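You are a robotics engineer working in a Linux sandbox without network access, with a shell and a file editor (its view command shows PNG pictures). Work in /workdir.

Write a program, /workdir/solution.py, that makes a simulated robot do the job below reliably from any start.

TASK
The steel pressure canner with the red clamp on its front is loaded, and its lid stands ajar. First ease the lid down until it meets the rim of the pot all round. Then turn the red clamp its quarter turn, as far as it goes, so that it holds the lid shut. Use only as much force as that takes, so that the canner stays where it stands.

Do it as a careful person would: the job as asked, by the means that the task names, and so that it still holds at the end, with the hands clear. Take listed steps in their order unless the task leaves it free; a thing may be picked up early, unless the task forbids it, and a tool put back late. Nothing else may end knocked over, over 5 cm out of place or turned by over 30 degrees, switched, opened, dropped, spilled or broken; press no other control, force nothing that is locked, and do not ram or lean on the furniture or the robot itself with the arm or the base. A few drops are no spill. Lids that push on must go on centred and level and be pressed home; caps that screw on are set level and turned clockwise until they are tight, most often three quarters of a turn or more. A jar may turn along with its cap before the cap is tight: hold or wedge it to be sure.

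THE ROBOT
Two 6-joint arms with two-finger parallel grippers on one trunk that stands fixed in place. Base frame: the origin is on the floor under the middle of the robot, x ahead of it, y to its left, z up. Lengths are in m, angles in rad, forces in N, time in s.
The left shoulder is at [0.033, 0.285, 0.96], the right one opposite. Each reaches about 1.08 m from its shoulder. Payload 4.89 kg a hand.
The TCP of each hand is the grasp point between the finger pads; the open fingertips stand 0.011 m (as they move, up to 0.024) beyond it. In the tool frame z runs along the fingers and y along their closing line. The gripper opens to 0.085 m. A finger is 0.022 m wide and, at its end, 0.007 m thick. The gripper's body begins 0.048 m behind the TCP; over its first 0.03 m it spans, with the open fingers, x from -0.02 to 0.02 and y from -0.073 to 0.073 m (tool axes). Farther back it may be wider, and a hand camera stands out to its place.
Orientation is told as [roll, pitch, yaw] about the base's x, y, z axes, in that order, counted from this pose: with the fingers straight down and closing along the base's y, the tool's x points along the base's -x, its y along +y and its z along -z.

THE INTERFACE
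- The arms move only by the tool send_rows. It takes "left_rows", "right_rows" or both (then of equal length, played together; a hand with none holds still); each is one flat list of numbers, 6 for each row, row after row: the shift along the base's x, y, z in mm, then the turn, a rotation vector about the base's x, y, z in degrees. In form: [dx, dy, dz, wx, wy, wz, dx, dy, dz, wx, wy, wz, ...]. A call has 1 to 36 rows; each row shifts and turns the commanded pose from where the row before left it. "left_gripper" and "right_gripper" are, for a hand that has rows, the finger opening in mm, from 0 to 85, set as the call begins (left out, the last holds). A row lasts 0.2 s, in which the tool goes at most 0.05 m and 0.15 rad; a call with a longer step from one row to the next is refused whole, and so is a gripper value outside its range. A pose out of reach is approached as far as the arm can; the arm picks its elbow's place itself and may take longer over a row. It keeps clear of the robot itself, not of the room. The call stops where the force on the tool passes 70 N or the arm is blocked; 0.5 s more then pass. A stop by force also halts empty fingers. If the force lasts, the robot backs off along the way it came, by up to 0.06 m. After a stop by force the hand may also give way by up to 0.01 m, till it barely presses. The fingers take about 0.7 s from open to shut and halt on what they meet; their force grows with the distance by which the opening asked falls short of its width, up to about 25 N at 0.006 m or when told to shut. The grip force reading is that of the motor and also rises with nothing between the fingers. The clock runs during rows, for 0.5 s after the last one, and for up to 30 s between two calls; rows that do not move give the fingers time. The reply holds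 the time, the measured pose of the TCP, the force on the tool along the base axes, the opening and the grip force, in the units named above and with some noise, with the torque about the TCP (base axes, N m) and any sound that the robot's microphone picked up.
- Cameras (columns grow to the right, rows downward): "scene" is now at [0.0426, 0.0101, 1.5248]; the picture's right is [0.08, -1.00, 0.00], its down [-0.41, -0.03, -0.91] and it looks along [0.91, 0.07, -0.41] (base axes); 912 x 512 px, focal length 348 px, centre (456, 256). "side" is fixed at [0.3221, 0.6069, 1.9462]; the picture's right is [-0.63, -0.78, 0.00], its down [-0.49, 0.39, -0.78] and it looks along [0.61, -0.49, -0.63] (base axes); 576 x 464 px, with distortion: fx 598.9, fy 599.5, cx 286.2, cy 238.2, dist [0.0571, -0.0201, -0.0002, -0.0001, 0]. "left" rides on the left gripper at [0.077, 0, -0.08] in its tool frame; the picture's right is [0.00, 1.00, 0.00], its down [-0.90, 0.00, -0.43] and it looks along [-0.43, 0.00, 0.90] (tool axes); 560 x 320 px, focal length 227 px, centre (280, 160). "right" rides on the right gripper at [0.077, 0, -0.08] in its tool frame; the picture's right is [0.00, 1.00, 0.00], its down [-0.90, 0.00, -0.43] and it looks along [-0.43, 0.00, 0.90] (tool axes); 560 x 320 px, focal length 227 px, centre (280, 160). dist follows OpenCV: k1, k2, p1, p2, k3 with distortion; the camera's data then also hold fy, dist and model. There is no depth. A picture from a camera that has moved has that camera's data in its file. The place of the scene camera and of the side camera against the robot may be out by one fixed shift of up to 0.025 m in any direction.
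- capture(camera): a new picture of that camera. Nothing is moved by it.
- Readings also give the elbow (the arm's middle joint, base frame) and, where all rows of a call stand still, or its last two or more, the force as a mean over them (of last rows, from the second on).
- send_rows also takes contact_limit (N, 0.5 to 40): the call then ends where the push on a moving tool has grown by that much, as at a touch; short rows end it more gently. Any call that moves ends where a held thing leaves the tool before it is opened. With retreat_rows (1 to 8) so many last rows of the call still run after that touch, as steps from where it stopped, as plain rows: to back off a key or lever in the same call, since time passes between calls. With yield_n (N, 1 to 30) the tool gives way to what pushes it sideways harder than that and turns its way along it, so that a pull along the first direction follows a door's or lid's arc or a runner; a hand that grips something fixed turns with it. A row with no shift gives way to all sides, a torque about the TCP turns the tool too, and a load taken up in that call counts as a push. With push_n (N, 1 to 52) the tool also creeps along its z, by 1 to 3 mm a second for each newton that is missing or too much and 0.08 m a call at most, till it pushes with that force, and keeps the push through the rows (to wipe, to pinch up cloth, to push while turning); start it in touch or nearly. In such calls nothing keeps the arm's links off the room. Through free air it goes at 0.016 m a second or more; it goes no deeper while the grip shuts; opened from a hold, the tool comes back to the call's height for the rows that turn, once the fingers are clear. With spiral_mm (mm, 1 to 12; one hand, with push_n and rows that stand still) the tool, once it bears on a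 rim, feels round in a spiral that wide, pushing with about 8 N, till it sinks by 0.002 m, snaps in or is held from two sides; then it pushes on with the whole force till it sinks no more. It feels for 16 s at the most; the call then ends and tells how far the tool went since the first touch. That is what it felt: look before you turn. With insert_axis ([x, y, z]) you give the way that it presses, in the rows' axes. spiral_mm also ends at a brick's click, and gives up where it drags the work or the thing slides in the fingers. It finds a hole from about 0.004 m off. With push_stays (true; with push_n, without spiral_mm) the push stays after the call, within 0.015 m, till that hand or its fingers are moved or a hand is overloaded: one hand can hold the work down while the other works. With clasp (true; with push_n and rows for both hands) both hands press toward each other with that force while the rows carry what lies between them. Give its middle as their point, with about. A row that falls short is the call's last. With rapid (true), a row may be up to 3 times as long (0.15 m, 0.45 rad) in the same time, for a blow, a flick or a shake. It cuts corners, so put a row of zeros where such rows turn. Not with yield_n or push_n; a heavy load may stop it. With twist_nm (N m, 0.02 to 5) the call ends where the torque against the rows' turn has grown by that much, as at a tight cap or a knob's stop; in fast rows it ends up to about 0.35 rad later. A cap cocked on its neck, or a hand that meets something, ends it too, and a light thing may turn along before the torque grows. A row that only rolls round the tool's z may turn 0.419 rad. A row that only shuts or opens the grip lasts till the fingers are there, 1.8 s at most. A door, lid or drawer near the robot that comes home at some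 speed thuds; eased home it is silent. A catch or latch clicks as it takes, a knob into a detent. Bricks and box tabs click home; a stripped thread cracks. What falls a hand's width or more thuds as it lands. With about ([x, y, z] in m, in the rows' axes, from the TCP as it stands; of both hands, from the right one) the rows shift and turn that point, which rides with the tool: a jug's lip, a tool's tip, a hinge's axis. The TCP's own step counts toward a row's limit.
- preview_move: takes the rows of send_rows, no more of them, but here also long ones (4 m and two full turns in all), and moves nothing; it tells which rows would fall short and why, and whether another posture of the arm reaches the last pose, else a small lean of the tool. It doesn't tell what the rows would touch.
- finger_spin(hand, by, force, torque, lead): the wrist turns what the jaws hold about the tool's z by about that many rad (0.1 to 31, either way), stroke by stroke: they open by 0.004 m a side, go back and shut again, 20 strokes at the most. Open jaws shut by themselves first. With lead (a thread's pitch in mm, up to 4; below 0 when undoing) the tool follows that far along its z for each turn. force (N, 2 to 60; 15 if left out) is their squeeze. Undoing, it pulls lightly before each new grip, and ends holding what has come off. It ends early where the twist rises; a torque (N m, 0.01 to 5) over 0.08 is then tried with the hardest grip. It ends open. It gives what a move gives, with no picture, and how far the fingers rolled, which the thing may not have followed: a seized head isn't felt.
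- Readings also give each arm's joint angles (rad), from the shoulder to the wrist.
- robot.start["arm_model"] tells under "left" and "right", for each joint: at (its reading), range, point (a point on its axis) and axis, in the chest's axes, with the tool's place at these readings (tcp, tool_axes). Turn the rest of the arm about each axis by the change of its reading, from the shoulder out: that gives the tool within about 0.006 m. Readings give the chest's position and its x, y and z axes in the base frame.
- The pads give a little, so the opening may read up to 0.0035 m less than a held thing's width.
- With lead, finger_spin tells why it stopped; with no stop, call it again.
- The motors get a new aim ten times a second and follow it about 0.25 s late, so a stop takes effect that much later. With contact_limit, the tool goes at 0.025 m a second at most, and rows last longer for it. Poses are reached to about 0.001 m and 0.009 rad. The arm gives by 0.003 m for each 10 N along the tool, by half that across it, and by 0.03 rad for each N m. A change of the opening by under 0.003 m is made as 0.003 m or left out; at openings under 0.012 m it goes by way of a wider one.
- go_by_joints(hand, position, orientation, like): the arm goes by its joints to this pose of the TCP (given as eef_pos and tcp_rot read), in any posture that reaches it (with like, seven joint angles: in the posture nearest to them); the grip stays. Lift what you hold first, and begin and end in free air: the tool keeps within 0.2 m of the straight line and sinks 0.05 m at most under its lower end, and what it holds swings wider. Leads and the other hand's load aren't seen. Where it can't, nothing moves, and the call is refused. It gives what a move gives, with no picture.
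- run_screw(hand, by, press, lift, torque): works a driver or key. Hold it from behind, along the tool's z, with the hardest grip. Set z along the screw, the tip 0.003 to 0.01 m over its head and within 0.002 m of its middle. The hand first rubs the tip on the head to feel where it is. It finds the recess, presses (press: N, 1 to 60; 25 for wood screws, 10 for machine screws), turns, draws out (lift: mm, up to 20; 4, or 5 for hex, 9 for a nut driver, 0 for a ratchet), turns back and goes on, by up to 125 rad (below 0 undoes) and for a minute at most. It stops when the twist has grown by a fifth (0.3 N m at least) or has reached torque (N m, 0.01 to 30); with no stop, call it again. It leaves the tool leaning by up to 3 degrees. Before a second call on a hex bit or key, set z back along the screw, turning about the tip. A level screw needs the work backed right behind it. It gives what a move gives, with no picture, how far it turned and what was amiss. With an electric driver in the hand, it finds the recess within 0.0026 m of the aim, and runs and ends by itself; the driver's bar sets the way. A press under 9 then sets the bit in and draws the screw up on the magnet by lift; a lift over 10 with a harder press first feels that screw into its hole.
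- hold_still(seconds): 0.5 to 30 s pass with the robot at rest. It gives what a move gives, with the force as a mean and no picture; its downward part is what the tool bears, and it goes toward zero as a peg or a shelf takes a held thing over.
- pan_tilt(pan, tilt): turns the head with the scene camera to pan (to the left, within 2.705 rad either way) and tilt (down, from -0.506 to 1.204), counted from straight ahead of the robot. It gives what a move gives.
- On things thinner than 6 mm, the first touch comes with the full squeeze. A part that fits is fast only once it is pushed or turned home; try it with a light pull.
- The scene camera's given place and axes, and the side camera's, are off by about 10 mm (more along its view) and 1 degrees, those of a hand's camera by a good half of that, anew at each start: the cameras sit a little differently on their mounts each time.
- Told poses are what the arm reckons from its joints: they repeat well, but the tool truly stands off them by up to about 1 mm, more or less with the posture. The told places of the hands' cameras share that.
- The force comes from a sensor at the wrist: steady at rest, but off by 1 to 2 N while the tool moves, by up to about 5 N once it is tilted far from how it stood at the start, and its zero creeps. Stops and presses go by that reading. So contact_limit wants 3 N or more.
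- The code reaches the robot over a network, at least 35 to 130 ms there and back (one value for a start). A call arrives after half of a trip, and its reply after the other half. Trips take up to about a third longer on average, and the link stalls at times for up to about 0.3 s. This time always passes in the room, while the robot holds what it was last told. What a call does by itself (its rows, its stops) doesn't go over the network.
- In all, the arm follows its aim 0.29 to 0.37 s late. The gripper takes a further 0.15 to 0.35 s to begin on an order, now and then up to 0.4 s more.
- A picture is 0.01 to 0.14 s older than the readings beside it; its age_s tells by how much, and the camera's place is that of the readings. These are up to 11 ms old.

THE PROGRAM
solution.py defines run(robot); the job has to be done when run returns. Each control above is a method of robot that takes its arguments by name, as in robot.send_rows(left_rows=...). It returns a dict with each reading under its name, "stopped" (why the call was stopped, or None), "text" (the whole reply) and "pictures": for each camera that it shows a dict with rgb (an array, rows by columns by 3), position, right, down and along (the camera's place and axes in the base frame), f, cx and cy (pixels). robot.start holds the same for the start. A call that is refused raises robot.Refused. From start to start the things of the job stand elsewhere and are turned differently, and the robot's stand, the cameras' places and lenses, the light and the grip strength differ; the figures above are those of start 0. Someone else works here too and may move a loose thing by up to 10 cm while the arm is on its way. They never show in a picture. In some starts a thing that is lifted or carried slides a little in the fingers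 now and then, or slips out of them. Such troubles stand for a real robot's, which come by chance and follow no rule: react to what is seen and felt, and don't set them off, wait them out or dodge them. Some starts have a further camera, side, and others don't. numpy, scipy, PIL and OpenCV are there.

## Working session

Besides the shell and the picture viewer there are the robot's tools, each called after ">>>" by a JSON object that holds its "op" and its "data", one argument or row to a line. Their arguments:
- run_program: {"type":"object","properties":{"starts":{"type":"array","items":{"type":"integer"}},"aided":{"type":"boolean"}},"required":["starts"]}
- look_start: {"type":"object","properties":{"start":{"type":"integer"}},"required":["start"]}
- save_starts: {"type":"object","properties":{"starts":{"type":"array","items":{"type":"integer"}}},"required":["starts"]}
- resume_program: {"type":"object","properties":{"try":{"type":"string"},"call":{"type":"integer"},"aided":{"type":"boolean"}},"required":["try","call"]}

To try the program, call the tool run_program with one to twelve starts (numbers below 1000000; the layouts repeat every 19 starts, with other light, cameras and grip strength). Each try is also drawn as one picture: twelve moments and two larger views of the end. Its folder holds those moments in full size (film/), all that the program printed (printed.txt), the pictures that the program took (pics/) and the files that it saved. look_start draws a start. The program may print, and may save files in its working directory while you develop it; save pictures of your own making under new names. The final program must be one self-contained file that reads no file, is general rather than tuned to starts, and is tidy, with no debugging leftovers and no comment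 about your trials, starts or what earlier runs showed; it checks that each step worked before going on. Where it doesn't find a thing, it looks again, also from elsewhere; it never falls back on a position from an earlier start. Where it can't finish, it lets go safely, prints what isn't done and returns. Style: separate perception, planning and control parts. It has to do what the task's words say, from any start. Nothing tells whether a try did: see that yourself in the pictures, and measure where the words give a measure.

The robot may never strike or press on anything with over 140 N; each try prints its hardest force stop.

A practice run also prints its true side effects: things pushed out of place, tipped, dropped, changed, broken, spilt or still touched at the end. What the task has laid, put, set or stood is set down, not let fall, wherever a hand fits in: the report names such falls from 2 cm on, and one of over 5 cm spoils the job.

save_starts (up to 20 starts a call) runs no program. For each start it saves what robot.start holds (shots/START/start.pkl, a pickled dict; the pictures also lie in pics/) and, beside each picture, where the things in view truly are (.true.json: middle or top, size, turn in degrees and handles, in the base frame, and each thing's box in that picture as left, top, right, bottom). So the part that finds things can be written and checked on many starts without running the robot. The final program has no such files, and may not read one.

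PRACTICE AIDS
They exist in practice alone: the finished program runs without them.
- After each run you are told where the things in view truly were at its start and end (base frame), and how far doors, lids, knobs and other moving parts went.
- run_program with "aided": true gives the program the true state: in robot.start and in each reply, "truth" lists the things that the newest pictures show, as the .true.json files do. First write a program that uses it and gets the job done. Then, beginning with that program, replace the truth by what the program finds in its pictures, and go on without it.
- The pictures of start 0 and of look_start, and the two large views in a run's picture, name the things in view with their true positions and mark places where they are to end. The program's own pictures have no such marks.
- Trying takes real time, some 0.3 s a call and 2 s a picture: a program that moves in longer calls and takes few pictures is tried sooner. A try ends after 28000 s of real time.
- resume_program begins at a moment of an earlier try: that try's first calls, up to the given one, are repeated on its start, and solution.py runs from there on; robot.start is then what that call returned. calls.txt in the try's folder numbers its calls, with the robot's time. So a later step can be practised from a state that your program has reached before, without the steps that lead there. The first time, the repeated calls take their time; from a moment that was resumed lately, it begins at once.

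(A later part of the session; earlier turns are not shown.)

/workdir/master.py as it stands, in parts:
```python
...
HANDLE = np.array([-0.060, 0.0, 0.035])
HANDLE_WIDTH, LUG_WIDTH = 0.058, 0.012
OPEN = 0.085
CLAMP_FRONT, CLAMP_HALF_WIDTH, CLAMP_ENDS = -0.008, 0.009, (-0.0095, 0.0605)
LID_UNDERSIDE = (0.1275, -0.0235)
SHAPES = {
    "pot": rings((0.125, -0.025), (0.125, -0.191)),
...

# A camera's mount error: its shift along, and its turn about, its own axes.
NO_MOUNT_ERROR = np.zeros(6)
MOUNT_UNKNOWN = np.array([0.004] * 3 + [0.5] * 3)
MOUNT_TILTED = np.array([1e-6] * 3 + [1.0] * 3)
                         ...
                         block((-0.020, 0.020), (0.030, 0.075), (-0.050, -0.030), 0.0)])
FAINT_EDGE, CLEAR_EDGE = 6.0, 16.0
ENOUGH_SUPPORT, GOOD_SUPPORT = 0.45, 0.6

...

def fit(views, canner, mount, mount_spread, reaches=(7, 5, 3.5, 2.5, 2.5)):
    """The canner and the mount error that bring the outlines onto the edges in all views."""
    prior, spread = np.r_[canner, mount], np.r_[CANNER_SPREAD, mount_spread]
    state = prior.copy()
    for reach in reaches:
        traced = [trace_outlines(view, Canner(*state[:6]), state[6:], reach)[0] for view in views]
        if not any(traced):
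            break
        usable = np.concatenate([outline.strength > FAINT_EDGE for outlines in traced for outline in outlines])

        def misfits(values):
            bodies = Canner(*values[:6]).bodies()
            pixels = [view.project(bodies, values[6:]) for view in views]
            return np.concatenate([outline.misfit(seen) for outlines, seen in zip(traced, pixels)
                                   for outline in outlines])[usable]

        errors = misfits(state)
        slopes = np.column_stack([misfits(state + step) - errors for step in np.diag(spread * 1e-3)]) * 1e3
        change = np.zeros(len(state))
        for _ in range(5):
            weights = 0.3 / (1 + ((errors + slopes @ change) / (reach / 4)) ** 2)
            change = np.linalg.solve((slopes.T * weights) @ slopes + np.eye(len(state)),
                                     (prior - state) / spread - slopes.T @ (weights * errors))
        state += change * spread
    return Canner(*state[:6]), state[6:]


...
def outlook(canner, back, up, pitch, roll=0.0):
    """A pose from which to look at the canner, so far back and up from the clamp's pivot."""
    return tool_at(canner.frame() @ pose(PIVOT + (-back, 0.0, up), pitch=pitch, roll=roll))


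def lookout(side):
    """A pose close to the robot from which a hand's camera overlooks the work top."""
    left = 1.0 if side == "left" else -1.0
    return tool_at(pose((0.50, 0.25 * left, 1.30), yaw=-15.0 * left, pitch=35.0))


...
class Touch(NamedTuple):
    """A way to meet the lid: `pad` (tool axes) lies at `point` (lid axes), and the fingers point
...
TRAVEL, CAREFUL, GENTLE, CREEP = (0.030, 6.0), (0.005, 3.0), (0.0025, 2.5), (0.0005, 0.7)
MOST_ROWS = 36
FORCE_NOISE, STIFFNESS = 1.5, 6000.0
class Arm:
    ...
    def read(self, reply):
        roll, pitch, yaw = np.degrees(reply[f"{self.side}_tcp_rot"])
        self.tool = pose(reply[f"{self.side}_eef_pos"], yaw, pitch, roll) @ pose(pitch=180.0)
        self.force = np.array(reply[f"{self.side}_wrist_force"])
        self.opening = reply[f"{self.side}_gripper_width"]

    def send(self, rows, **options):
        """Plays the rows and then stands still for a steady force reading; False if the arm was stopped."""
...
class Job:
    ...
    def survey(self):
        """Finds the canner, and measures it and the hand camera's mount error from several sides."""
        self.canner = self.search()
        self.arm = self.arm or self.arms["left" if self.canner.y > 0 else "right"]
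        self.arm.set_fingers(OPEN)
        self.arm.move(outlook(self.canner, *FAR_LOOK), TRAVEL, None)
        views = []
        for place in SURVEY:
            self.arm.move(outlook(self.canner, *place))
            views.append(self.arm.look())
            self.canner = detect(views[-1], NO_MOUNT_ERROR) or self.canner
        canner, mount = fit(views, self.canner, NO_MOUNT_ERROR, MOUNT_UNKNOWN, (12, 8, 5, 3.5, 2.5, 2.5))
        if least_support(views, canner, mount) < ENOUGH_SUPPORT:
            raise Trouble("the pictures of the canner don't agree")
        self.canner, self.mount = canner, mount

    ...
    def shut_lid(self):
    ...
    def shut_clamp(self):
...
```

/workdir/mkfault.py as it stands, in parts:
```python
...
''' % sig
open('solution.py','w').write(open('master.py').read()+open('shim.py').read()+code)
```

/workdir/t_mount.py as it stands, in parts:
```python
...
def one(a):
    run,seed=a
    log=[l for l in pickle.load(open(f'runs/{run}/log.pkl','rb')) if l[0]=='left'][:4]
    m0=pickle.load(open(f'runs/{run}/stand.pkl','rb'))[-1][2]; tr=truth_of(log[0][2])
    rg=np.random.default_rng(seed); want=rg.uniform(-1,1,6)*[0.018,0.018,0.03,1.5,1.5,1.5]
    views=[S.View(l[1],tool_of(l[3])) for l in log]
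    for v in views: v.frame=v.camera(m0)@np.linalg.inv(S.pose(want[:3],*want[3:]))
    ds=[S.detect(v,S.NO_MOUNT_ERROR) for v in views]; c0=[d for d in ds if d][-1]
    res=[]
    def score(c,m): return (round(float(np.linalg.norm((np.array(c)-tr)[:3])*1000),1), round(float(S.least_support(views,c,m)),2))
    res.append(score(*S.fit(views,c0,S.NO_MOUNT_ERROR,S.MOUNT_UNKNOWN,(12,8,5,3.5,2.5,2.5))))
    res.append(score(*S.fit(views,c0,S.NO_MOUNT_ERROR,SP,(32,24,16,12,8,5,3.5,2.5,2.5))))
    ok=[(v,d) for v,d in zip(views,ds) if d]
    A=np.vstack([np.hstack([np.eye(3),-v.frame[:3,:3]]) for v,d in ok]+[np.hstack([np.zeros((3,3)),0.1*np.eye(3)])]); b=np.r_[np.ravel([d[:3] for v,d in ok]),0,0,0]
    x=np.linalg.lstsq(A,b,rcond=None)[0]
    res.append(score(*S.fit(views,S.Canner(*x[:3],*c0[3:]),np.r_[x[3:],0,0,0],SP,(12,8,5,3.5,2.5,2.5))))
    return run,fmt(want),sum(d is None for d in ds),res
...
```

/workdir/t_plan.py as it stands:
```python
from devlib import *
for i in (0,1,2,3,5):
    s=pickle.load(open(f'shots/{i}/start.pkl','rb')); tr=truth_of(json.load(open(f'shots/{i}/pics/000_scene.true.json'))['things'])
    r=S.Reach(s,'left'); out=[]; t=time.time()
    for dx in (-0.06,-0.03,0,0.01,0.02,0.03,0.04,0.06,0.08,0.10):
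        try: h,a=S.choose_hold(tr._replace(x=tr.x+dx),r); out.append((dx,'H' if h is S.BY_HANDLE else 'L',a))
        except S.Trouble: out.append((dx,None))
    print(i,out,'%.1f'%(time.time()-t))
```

```bash
cd /workdir && python - <<'EOF'
s=open('master.py').read()
s=s.replace("MOUNT_UNKNOWN = np.array([0.004] * 3 + [0.5] * 3)","MOUNT_UNKNOWN = np.array([0.006, 0.006, 0.010] + [0.6] * 3)")
s=s.replace("def fit(views, canner, mount, mount_spread, reaches=(7, 5, 3.5, 2.5, 2.5)):","def fit(views, canner, mount, mount_spread, reaches=NEAR_SEARCH):")
s=s.replace("MOUNT_UNKNOWN, (12, 8, 5, 3.5, 2.5, 2.5))","MOUNT_UNKNOWN, WIDE_SEARCH)")
s=s.replace("FAINT_EDGE, CLEAR_EDGE = 6.0, 16.0\n","""# How far, in pixels, edges are looked for in each round of a fit.
NEAR_SEARCH = (7, 5, 3.5, 2.5, 2.5)
WIDE_SEARCH = (32, 24, 16, 11) + NEAR_SEARCH
FAINT_EDGE, CLEAR_EDGE = 6.0, 16.0
""")
s=s.replace("# A camera's mount error: its shift along, and its turn about, its own axes.\n","# A camera's mount error (a shift along and a turn about its own axes), and how far a fit may change it.\n")
open('master.py','w').write(s)
EOF
sed -i 's/^SP=.*/SP=S.MOUNT_UNKNOWN/; s/SP,(32,24,16,12,8,5,3.5,2.5,2.5)/SP,S.WIDE_SEARCH/' t_mount.py; OMP_NUM_THREADS=1 python t_mount.py | sed 's/.*\[(\(.*\)), (\(.*\)), (.*/\2/' | sort | sed -n '1p;$p'; sed -n '/^# Planning/,$p' master.py; python -m pyflakes master.py 2>&1 | head; awk 'length>120' master.py
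```

```text
0.7, 0.78
1.7, 0.72
# Planning: the tool's poses, from where the canner was seen
# ======================================================================================

def tool_at(frame, pad=(0.0, 0.0, 0.0)):
    """The tool with its fingers along the frame's x, its camera below and `pad` (tool axes) at the origin."""
    return frame @ pose(pitch=90.0) @ pose(-np.asarray(pad))


def outlook(canner, back, up, pitch, roll=0.0):
    """A pose from which to look at the canner, so far back and up from the clamp's pivot."""
    return tool_at(canner.frame() @ pose(PIVOT + (-back, 0.0, up), pitch=pitch, roll=roll))


def lookout(side):
    """A pose close to the robot from which a hand's camera overlooks the work top."""
    left = 1.0 if side == "left" else -1.0
    return tool_at(pose((0.50, 0.25 * left, 1.30), yaw=-15.0 * left, pitch=35.0))


def sweep(start, end, step):
    """Evenly spaced angles after `start` up to `end`, at most `step` apart."""
    return np.linspace(start, end, int(np.ceil(abs(end - start) / step)) + 1)[1:]


# Outlooks. The rolled ones tell the camera's mount error from the canner's place.
FAR_LOOK, HIGH_LOOK, CLOSE_LOOK = (0.22, 0.14, 30.0), (0.12, 0.24, 45.0), (0.13, 0.16, 35.0)
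SURVEY = (FAR_LOOK, (0.13, 0.14, 20.0, -55.0), (0.13, 0.14, 20.0, 55.0), HIGH_LOOK)


class Touch(NamedTuple):
    """A way to meet the lid: `pad` (tool axes) lies at `point` (lid axes), and the fingers point
    down by `slant` more than the lid does, within the range `pitches`."""
    point: tuple
    pad: tuple
    slant: float
    pitches: tuple
    width: float = 0.0

    def tool(self, canner, angle, shift=(0.0, 0.0, 0.0)):
        slant = np.clip(angle + self.slant, *self.pitches) - angle
        return tool_at(canner.lid_frame(angle) @ pose(np.add(self.point, shift), pitch=slant), self.pad)


FINGERTIPS = Touch((-0.103, 0.0, 0.001), (0.011, 0.0, 0.011), 0.0, (20.0, 28.0))
BY_HANDLE = Touch((HANDLE[0], 0.0, 0.024), (0.007, 0.0, 0.009), 13.0, (25.0, 60.0), HANDLE_WIDTH)
BY_LUG = Touch((-0.133, 0.0, -0.009), (0.0, 0.0, 0.019), 0.0, (0.0, 60.0), LUG_WIDTH)
LID_STANDOFF = (-0.05, 0.0, 0.02)
HOVER = 4.0
# The hinge holds a wide open lid; a nearly shut one sinks by itself, so it has to be in the grip by then.
SELF_HOLDING_ANGLES = (26.0, 24.0, 22.0, 20.0)


def choose_hold(canner, reach):
    """How to hold the lid, and the angle to which it must be tipped so that the hand gets there."""
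    angles = [canner.lid]
    if reach.allows(FINGERTIPS.tool(canner, canner.lid + HOVER)):
        angles += [angle for angle in SELF_HOLDING_ANGLES if angle < canner.lid - 1.5]
    for hold, angle in itertools.product((BY_HANDLE, BY_LUG), angles):
        if reach.allows(hold.tool(canner, angle)):
            return hold, angle
    raise Trouble("the lid is out of reach")


CLAMP_STANDOFF, CLAMP_PLAY = 0.07, 10.0


def at_clamp(canner, angle, back=0.0):
    """The open hand with one finger against the clamp's trailing side, near its free end."""
    contact = pose((CLAMP_FRONT / 2 - back, -CLAMP_HALF_WIDTH, 0.045))
    return tool_at(canner.clamp_frame(angle) @ contact, (0.0, -OPEN / 2, 0.001))


class Reach:
    """Tells from the arm's model whether the tool gets to a pose with the elbow still bent."""
    ELBOW, LEAST_BEND = 3, 0.35

    def __init__(self, start, side):
        model = start["arm_model"][side]
        self.chest = pose(start["chest position"])
        self.chest[:3, :3] = np.transpose(start["chest axes"])
        self.tool = pose(model["tcp"])
        self.tool[:3, :3] = np.transpose(model["tool_axes"])
        ranges = np.array(model["range"])
        moving = ranges[:, 0] < ranges[:, 1]
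        ranges[self.ELBOW, 0] = self.LEAST_BEND
        self.points, self.axes = np.array(model["point"])[moving], np.array(model["axis"])[moving]
        self.turns = (ranges - np.array(model["at"])[:, None])[moving].T

    def tool_after(self, turns):
        frame = self.chest
        for point, axis, turn in zip(self.points, self.axes, turns):
            joint = pose(point)
            joint[:3, :3] = Rotation.from_rotvec(axis * turn).as_matrix()
            frame = frame @ joint @ pose(-point)
        return frame @ self.tool

    def allows(self, goal):
        def misses(turns):
            shift, turn = step_between(self.tool_after(turns), goal)
            return np.r_[shift, turn / 200]

        nearest = least_squares(misses, np.clip(0.0, *(self.turns + [[0.1], [-0.1]])), bounds=self.turns)
        return np.linalg.norm(nearest.fun) < 0.0005


# ======================================================================================
# Control
# ======================================================================================

# Paces: the longest shift and turn of one row.
TRAVEL, CAREFUL, GENTLE, CREEP = (0.030, 6.0), (0.005, 3.0), (0.0025, 2.5), (0.0005, 0.7)
MOST_ROWS = 36
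FORCE_NOISE, STIFFNESS = 1.5, 6000.0


class Arm:
    """One arm: its newest readings, the pose that it was last sent to, and its moves."""

    def __init__(self, robot, side):
        self.robot, self.side = robot, side
        self.read(robot.start)
        self.aim = self.tool

    def read(self, reply):
        roll, pitch, yaw = np.degrees(reply[f"{self.side}_tcp_rot"])
        self.tool = pose(reply[f"{self.side}_eef_pos"], yaw, pitch, roll) @ pose(pitch=180.0)
        self.force = np.array(reply[f"{self.side}_wrist_force"])
        self.opening = reply[f"{self.side}_gripper_width"]

    def send(self, rows, **options):
        """Plays the rows and then stands still for a steady force reading; False if the arm was stopped."""
        rows = np.ravel(list(rows) + [np.zeros(6)] * 3).tolist()
        reply = self.robot.send_rows(**{f"{self.side}_rows": rows}, **options)
        self.read(reply)
        if reply["stopped"]:
            self.aim = self.tool
        return not reply["stopped"]

    def set_fingers(self, opening):
        self.send([np.zeros(6)] * 3, **{f"{self.side}_gripper": 1000 * opening})

    def follow(self, path, pace, limit=None):
        """Goes through the poses; False if a push of `limit` or anything else stopped the tool."""
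        rows = []
        for goal in path:
            shift, turn = step_between(self.aim, goal)
            count = int(max(np.linalg.norm(shift) / pace[0], np.linalg.norm(turn) / pace[1])) + 1
            rows += [np.r_[1000 * shift, turn] / count] * count
            self.aim = goal
        options = {"contact_limit": limit} if limit else {}
        return all(self.send(rows[n:n + MOST_ROWS - 3], **options) for n in range(0, len(rows), MOST_ROWS - 3))

    def move(self, goal, pace=CAREFUL, limit=15.0):
        """Goes to a pose in free air, and makes sure that the tool is there."""
        for most_shift, most_turn in ((0.0015, 1.2), (0.002, 1.5), (0.004, 2.5)):
            if not self.follow([goal], pace, limit):
                raise Trouble("the hand met something on its way")
            shift, turn = step_between(self.tool, goal)
            if np.linalg.norm(shift) < most_shift and np.linalg.norm(turn) < most_turn:
                return
            self.aim = self.tool
        raise Trouble("the hand doesn't get where it should")

    def meets_stop(self, goal, pace, push):
        """Goes toward a pose until `push` stops the tool twice at one place; False if it never does."""
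        stops = []
        while len(stops) < 6 and not self.follow([goal], pace, push):
            stops.append(self.tool[:3, 3])
            if len(stops) > 1 and np.linalg.norm(stops[-1] - stops[-2]) < 0.001:
                return True
        return False

    def let_go(self):
        """Opens the fingers and draws them straight back."""
        self.set_fingers(OPEN)
        self.aim = self.tool
        self.follow([self.tool @ pose((0.0, 0.0, -0.05))], CAREFUL, 10.0)

    def look(self):
        return View(self.robot.capture(camera=self.side)["pictures"][self.side], self.tool)


def slack(load):
    """The shift of the tool that takes a load off it."""
    return np.sign(load) * np.maximum(np.abs(load) - FORCE_NOISE, 0.0) / STIFFNESS


# ======================================================================================
# The job
# ======================================================================================

LID_SHUT, CLAMP_SHUT = 1.5, 2.5
TRIES = 4


class Job:
    """The steps of the job; each checks its own result and may be begun anew."""

    def __init__(self, robot):
        self.robot = robot
        self.arms = {side: Arm(robot, side) for side in ("left", "right")}
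        self.arm = self.canner = None
        self.mount = NO_MOUNT_ERROR

    def overviews(self):
        """Pictures of the work top: from the head as it stands, then turned, then from the hands."""
        yield View(self.robot.capture(camera="scene")["pictures"]["scene"])
        for pan in (0.6, -0.6, 0.0):
            self.robot.pan_tilt(pan=pan, tilt=0.45)
            yield View(self.robot.capture(camera="scene")["pictures"]["scene"])
        for side, arm in self.arms.items():
            arm.set_fingers(OPEN)
            arm.move(lookout(side), TRAVEL, None)
            yield arm.look()

    def search(self):
        """Roughly where the canner is."""
        for view in self.overviews():
            canner = detect(view, NO_MOUNT_ERROR)
            if canner:
                return canner
        raise Trouble("the canner is nowhere to be seen")

    def survey(self):
        """Finds the canner, and measures it and the hand camera's mount error from several sides."""
        self.canner = self.search()
        self.arm = self.arm or self.arms["left" if self.canner.y > 0 else "right"]
        self.arm.set_fingers(OPEN)
        self.arm.move(outlook(self.canner, *FAR_LOOK), TRAVEL, None)
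        views = []
        for place in SURVEY:
            self.arm.move(outlook(self.canner, *place))
            views.append(self.arm.look())
            self.canner = detect(views[-1], NO_MOUNT_ERROR) or self.canner
        canner, mount = fit(views, self.canner, NO_MOUNT_ERROR, MOUNT_UNKNOWN, WIDE_SEARCH)
        if least_support(views, canner, mount) < ENOUGH_SUPPORT:
            raise Trouble("the pictures of the canner don't agree")
        self.canner, self.mount = canner, mount

    def inspect(self):
        """The canner as it is now, seen from close by; it is followed if it has been moved."""
        for place in (CLOSE_LOOK, HIGH_LOOK, FAR_LOOK, CLOSE_LOOK):
            self.arm.move(outlook(self.canner, *place))
            seen = track(self.arm.look(), self.canner, self.mount)
            steady = seen and np.linalg.norm(np.subtract(seen[:3], self.canner[:3])) < 0.008
            self.canner = seen or self.search()
            if steady:
                return seen
        raise Trouble("the canner isn't seen to stand still")

    def approach(self, part, standoff, goal):
        """Brings the open hand up to a part, after a last look from the standoff."""
        self.arm.move(standoff)
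        if (support(self.arm.look(), self.canner, self.mount, part, 4.0) or 0.0) < GOOD_SUPPORT:
            raise Trouble(f"the {part} is no longer where it was")
        self.arm.move(goal, GENTLE, 5.0)

    def shut_lid(self):
        canner = self.inspect()
        if canner.lid > LID_SHUT:
            hold, angle = choose_hold(canner, Reach(self.robot.start, self.arm.side))
            if angle < canner.lid:
                self.tip_lid(canner, angle)
                canner = self.inspect()
                if abs(canner.lid - angle) > 2.0:
                    raise Trouble(f"the lid stands at {canner.lid:.0f} degrees, not at {angle:.0f}")
            self.lower_lid(canner, hold)
            canner = self.inspect()
        if canner.lid > LID_SHUT:
            raise Trouble(f"the lid is still open by {canner.lid:.1f} degrees")

    def tip_lid(self, canner, angle):
        """Eases the lid down to `angle` with the fingertips on its front."""
        arm, above = self.arm, canner.lid + HOVER
        self.approach("lid", FINGERTIPS.tool(canner, above, LID_STANDOFF), FINGERTIPS.tool(canner, above))
        if not arm.follow([FINGERTIPS.tool(canner, a) for a in sweep(above, angle, 2.0)], GENTLE, 6.0):
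            raise Trouble("the lid resists")
        arm.move(FINGERTIPS.tool(canner, angle, LID_STANDOFF), limit=8.0)

    def lower_lid(self, canner, hold):
        """Grips the lid and leads it round its hinge onto the rim, giving way to any load off that arc."""
        arm, give = self.arm, np.zeros(3)
        self.approach("lid", hold.tool(canner, canner.lid, LID_STANDOFF), hold.tool(canner, canner.lid))
        unloaded = arm.force

        def give_way(angle):
            give[:2] += slack((arm.force - unloaded) @ canner.lid_frame(angle)[:3, :2])

        for play in (0.005, 0.002, -0.002, -0.006):
            arm.set_fingers(hold.width + play)
            give_way(canner.lid)
            arm.follow([hold.tool(canner, canner.lid, give)], GENTLE)
        for angle in sweep(canner.lid, 2.0, 2.5):
            if abs(arm.opening - hold.width) > 0.004:
                raise Trouble("the fingers don't hold the lid")
            if arm.meets_stop(hold.tool(canner, angle, give), GENTLE, 8.0):
                raise Trouble("something holds the lid up")
            give_way(angle)
        if not arm.meets_stop(hold.tool(canner, -4.0, give), CREEP, 3.0):
            raise Trouble("the lid wasn't felt to meet the rim")
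        arm.set_fingers(OPEN)
        arm.move(hold.tool(canner, 0.0, LID_STANDOFF), limit=8.0)

    def shut_clamp(self):
        canner = self.inspect()
        if canner.lid > LID_SHUT:
            raise Trouble("the lid isn't shut")
        self.turn_clamp(canner)
        canner = self.inspect()
        if canner.clamp > CLAMP_SHUT or canner.lid > LID_SHUT:
            raise Trouble(f"the clamp is {canner.clamp:.1f} and the lid {canner.lid:.1f} degrees from shut")

    def turn_clamp(self, canner):
        """Pushes the clamp round with one finger until it is felt to meet its stop."""
        arm, behind = self.arm, canner.clamp + CLAMP_PLAY
        self.approach("clamp", at_clamp(canner, behind, CLAMP_STANDOFF), at_clamp(canner, behind))
        if not arm.follow([at_clamp(canner, angle) for angle in sweep(behind, 7.0, 2.0)], GENTLE, 9.0):
            raise Trouble("the clamp resists")
        at_stop = arm.meets_stop(at_clamp(canner, -CLAMP_PLAY), CREEP, 4.5)
        arm.follow([at_clamp(canner, CLAMP_PLAY)], GENTLE)
        arm.move(at_clamp(canner, CLAMP_PLAY, CLAMP_STANDOFF), limit=8.0)
        if not at_stop:
            raise Trouble("the clamp wasn't felt to meet its stop")

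    def stand_clear(self):
        self.arm.move(outlook(self.canner, *FAR_LOOK))

    def attempt(self, step):
        """Runs a step until it works, letting go after each failure; False if it never did."""
        for _ in range(TRIES):
            try:
                step()
                return True
            except (Trouble, self.robot.Refused) as trouble:
                print(f"Trouble: {trouble}.")
            if self.arm:
                self.arm.let_go()
        return False


def run(robot):
    job = Job(robot)
    steps = [("find the canner", job.survey), ("ease the lid shut", job.shut_lid),
             ("turn the clamp to its stop", job.shut_clamp), ("draw the hand clear", job.stand_clear)]
    for done, (_, step) in enumerate(steps):
        if not job.attempt(step):
            print("Not done: " + "; ".join(name for name, _ in steps[done:]) + ".")
            return
    print(f"Done: the lid is {job.canner.lid:.1f} and the clamp {job.canner.clamp:.1f} degrees from shut.")
python3.13: No module named pyflakes
```

```bash
cd /workdir && python - <<'EOF'
s=open('master.py').read()
def rep(a,b,n=1):
    global s
    assert s.count(a)>=1,a
    if n: assert s.count(a)==n,(a,s.count(a))
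    s=s.replace(a,b)
rep("outlook(","facing_canner(",0); rep("lookout(","facing_work_top(",0)
rep("# Outlooks. The rolled ones tell","# Places to look from. The rolled ones tell")
rep('''MOST_ROWS = 36
FORCE_NOISE''','''# Pushes that end a move: on the way, while working, near a part, and at a stop that is felt for.
WAY_LIMIT, WORK_LIMIT, TOUCH_LIMIT, STOP_PUSH = 15.0, 9.0, 5.0, 4.5
MOVING_ROWS, STILL_ROWS = 33, [np.zeros(6)] * 3
FORCE_NOISE''')
rep("np.ravel(list(rows) + [np.zeros(6)] * 3)","np.ravel(rows + STILL_ROWS)")
rep("self.send([np.zeros(6)] * 3, **","self.send(STILL_ROWS, **")
rep("rows[n:n + MOST_ROWS - 3], **options) for n in range(0, len(rows), MOST_ROWS - 3))","rows[n:n + MOVING_ROWS], **options) for n in range(0, len(rows), MOVING_ROWS))")
rep("pace=CAREFUL, limit=15.0","pace=CAREFUL, limit=WAY_LIMIT")
rep("CAREFUL, 10.0)","CAREFUL, WORK_LIMIT)")
rep("GENTLE, 5.0)","GENTLE, TOUCH_LIMIT)"); rep("GENTLE, 6.0)","GENTLE, TOUCH_LIMIT)")
rep("limit=8.0)","limit=WORK_LIMIT)",3); rep("GENTLE, 8.0)","GENTLE, WORK_LIMIT)"); rep("GENTLE, 9.0)","GENTLE, WORK_LIMIT)")
rep("CREEP, 3.0)","CREEP, STOP_PUSH)"); rep("CREEP, 4.5)","CREEP, STOP_PUSH)")
rep('''    def shut_lid(self):
''','''    def shut_lid(self):
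        """Brings the lid down onto the rim, and sees that it lies there."""
''')
rep('''    def shut_clamp(self):
''','''    def shut_clamp(self):
        """Turns the clamp over the shut lid, and sees that it stands upright there."""
''')
rep('''print(f"Done: the lid is {job.canner.lid:.1f} and the clamp {job.canner.clamp:.1f} degrees from shut.")''',
    '''print(f"Done: the lid is seen at {job.canner.lid:.1f} and the clamp at {job.canner.clamp:.1f} degrees.")''')
rep("HANDLE_WIDTH, LUG_WIDTH = 0.058, 0.012\nOPEN = 0.085\n","HANDLE_WIDTH, LUG_WIDTH = 0.058, 0.012\n")
rep('''def tool_at(frame''','''OPEN = 0.085


def tool_at(frame''')
rep('''BY_LUG = Touch(''','''# The lug that the clamp hooks over lies nearer to the robot than the handle.
BY_LUG = Touch(''')
open('master.py','w').write(s)
EOF
cp master.py solution.py; awk 'length>120' solution.py; wc -l solution.py; python t_plan.py | head -3
```

```text
690 solution.py
0 [(-0.06, 'H', 33.1), (-0.03, 'H', 26.0), (0, 'H', 26.0), (0.01, 'H', 24.0), (0.02, 'H', 22.0), (0.03, 'H', 22.0), (0.04, 'H', 20.0), (0.06, 'L', 33.1), (0.08, 'L', 33.1), (0.1, None)] 0.7
1 [(-0.06, 'H', 33.1), (-0.03, 'H', 26.0), (0, 'H', 26.0), (0.01, 'H', 26.0), (0.02, 'H', 26.0), (0.03, 'H', 26.0), (0.04, 'H', 24.0), (0.06, 'H', 22.0), (0.08, 'L', 33.1), (0.1, 'L', 33.1)] 0.5
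2 [(-0.06, 'H', 26.0), (-0.03, 'H', 26.0), (0, 'H', 26.0), (0.01, 'H', 24.0), (0.02, 'H', 22.0), (0.03, 'H', 22.0), (0.04, 'L', 35.0), (0.06, 'L', 35.0), (0.08, None), (0.1, None)] 0.6
```

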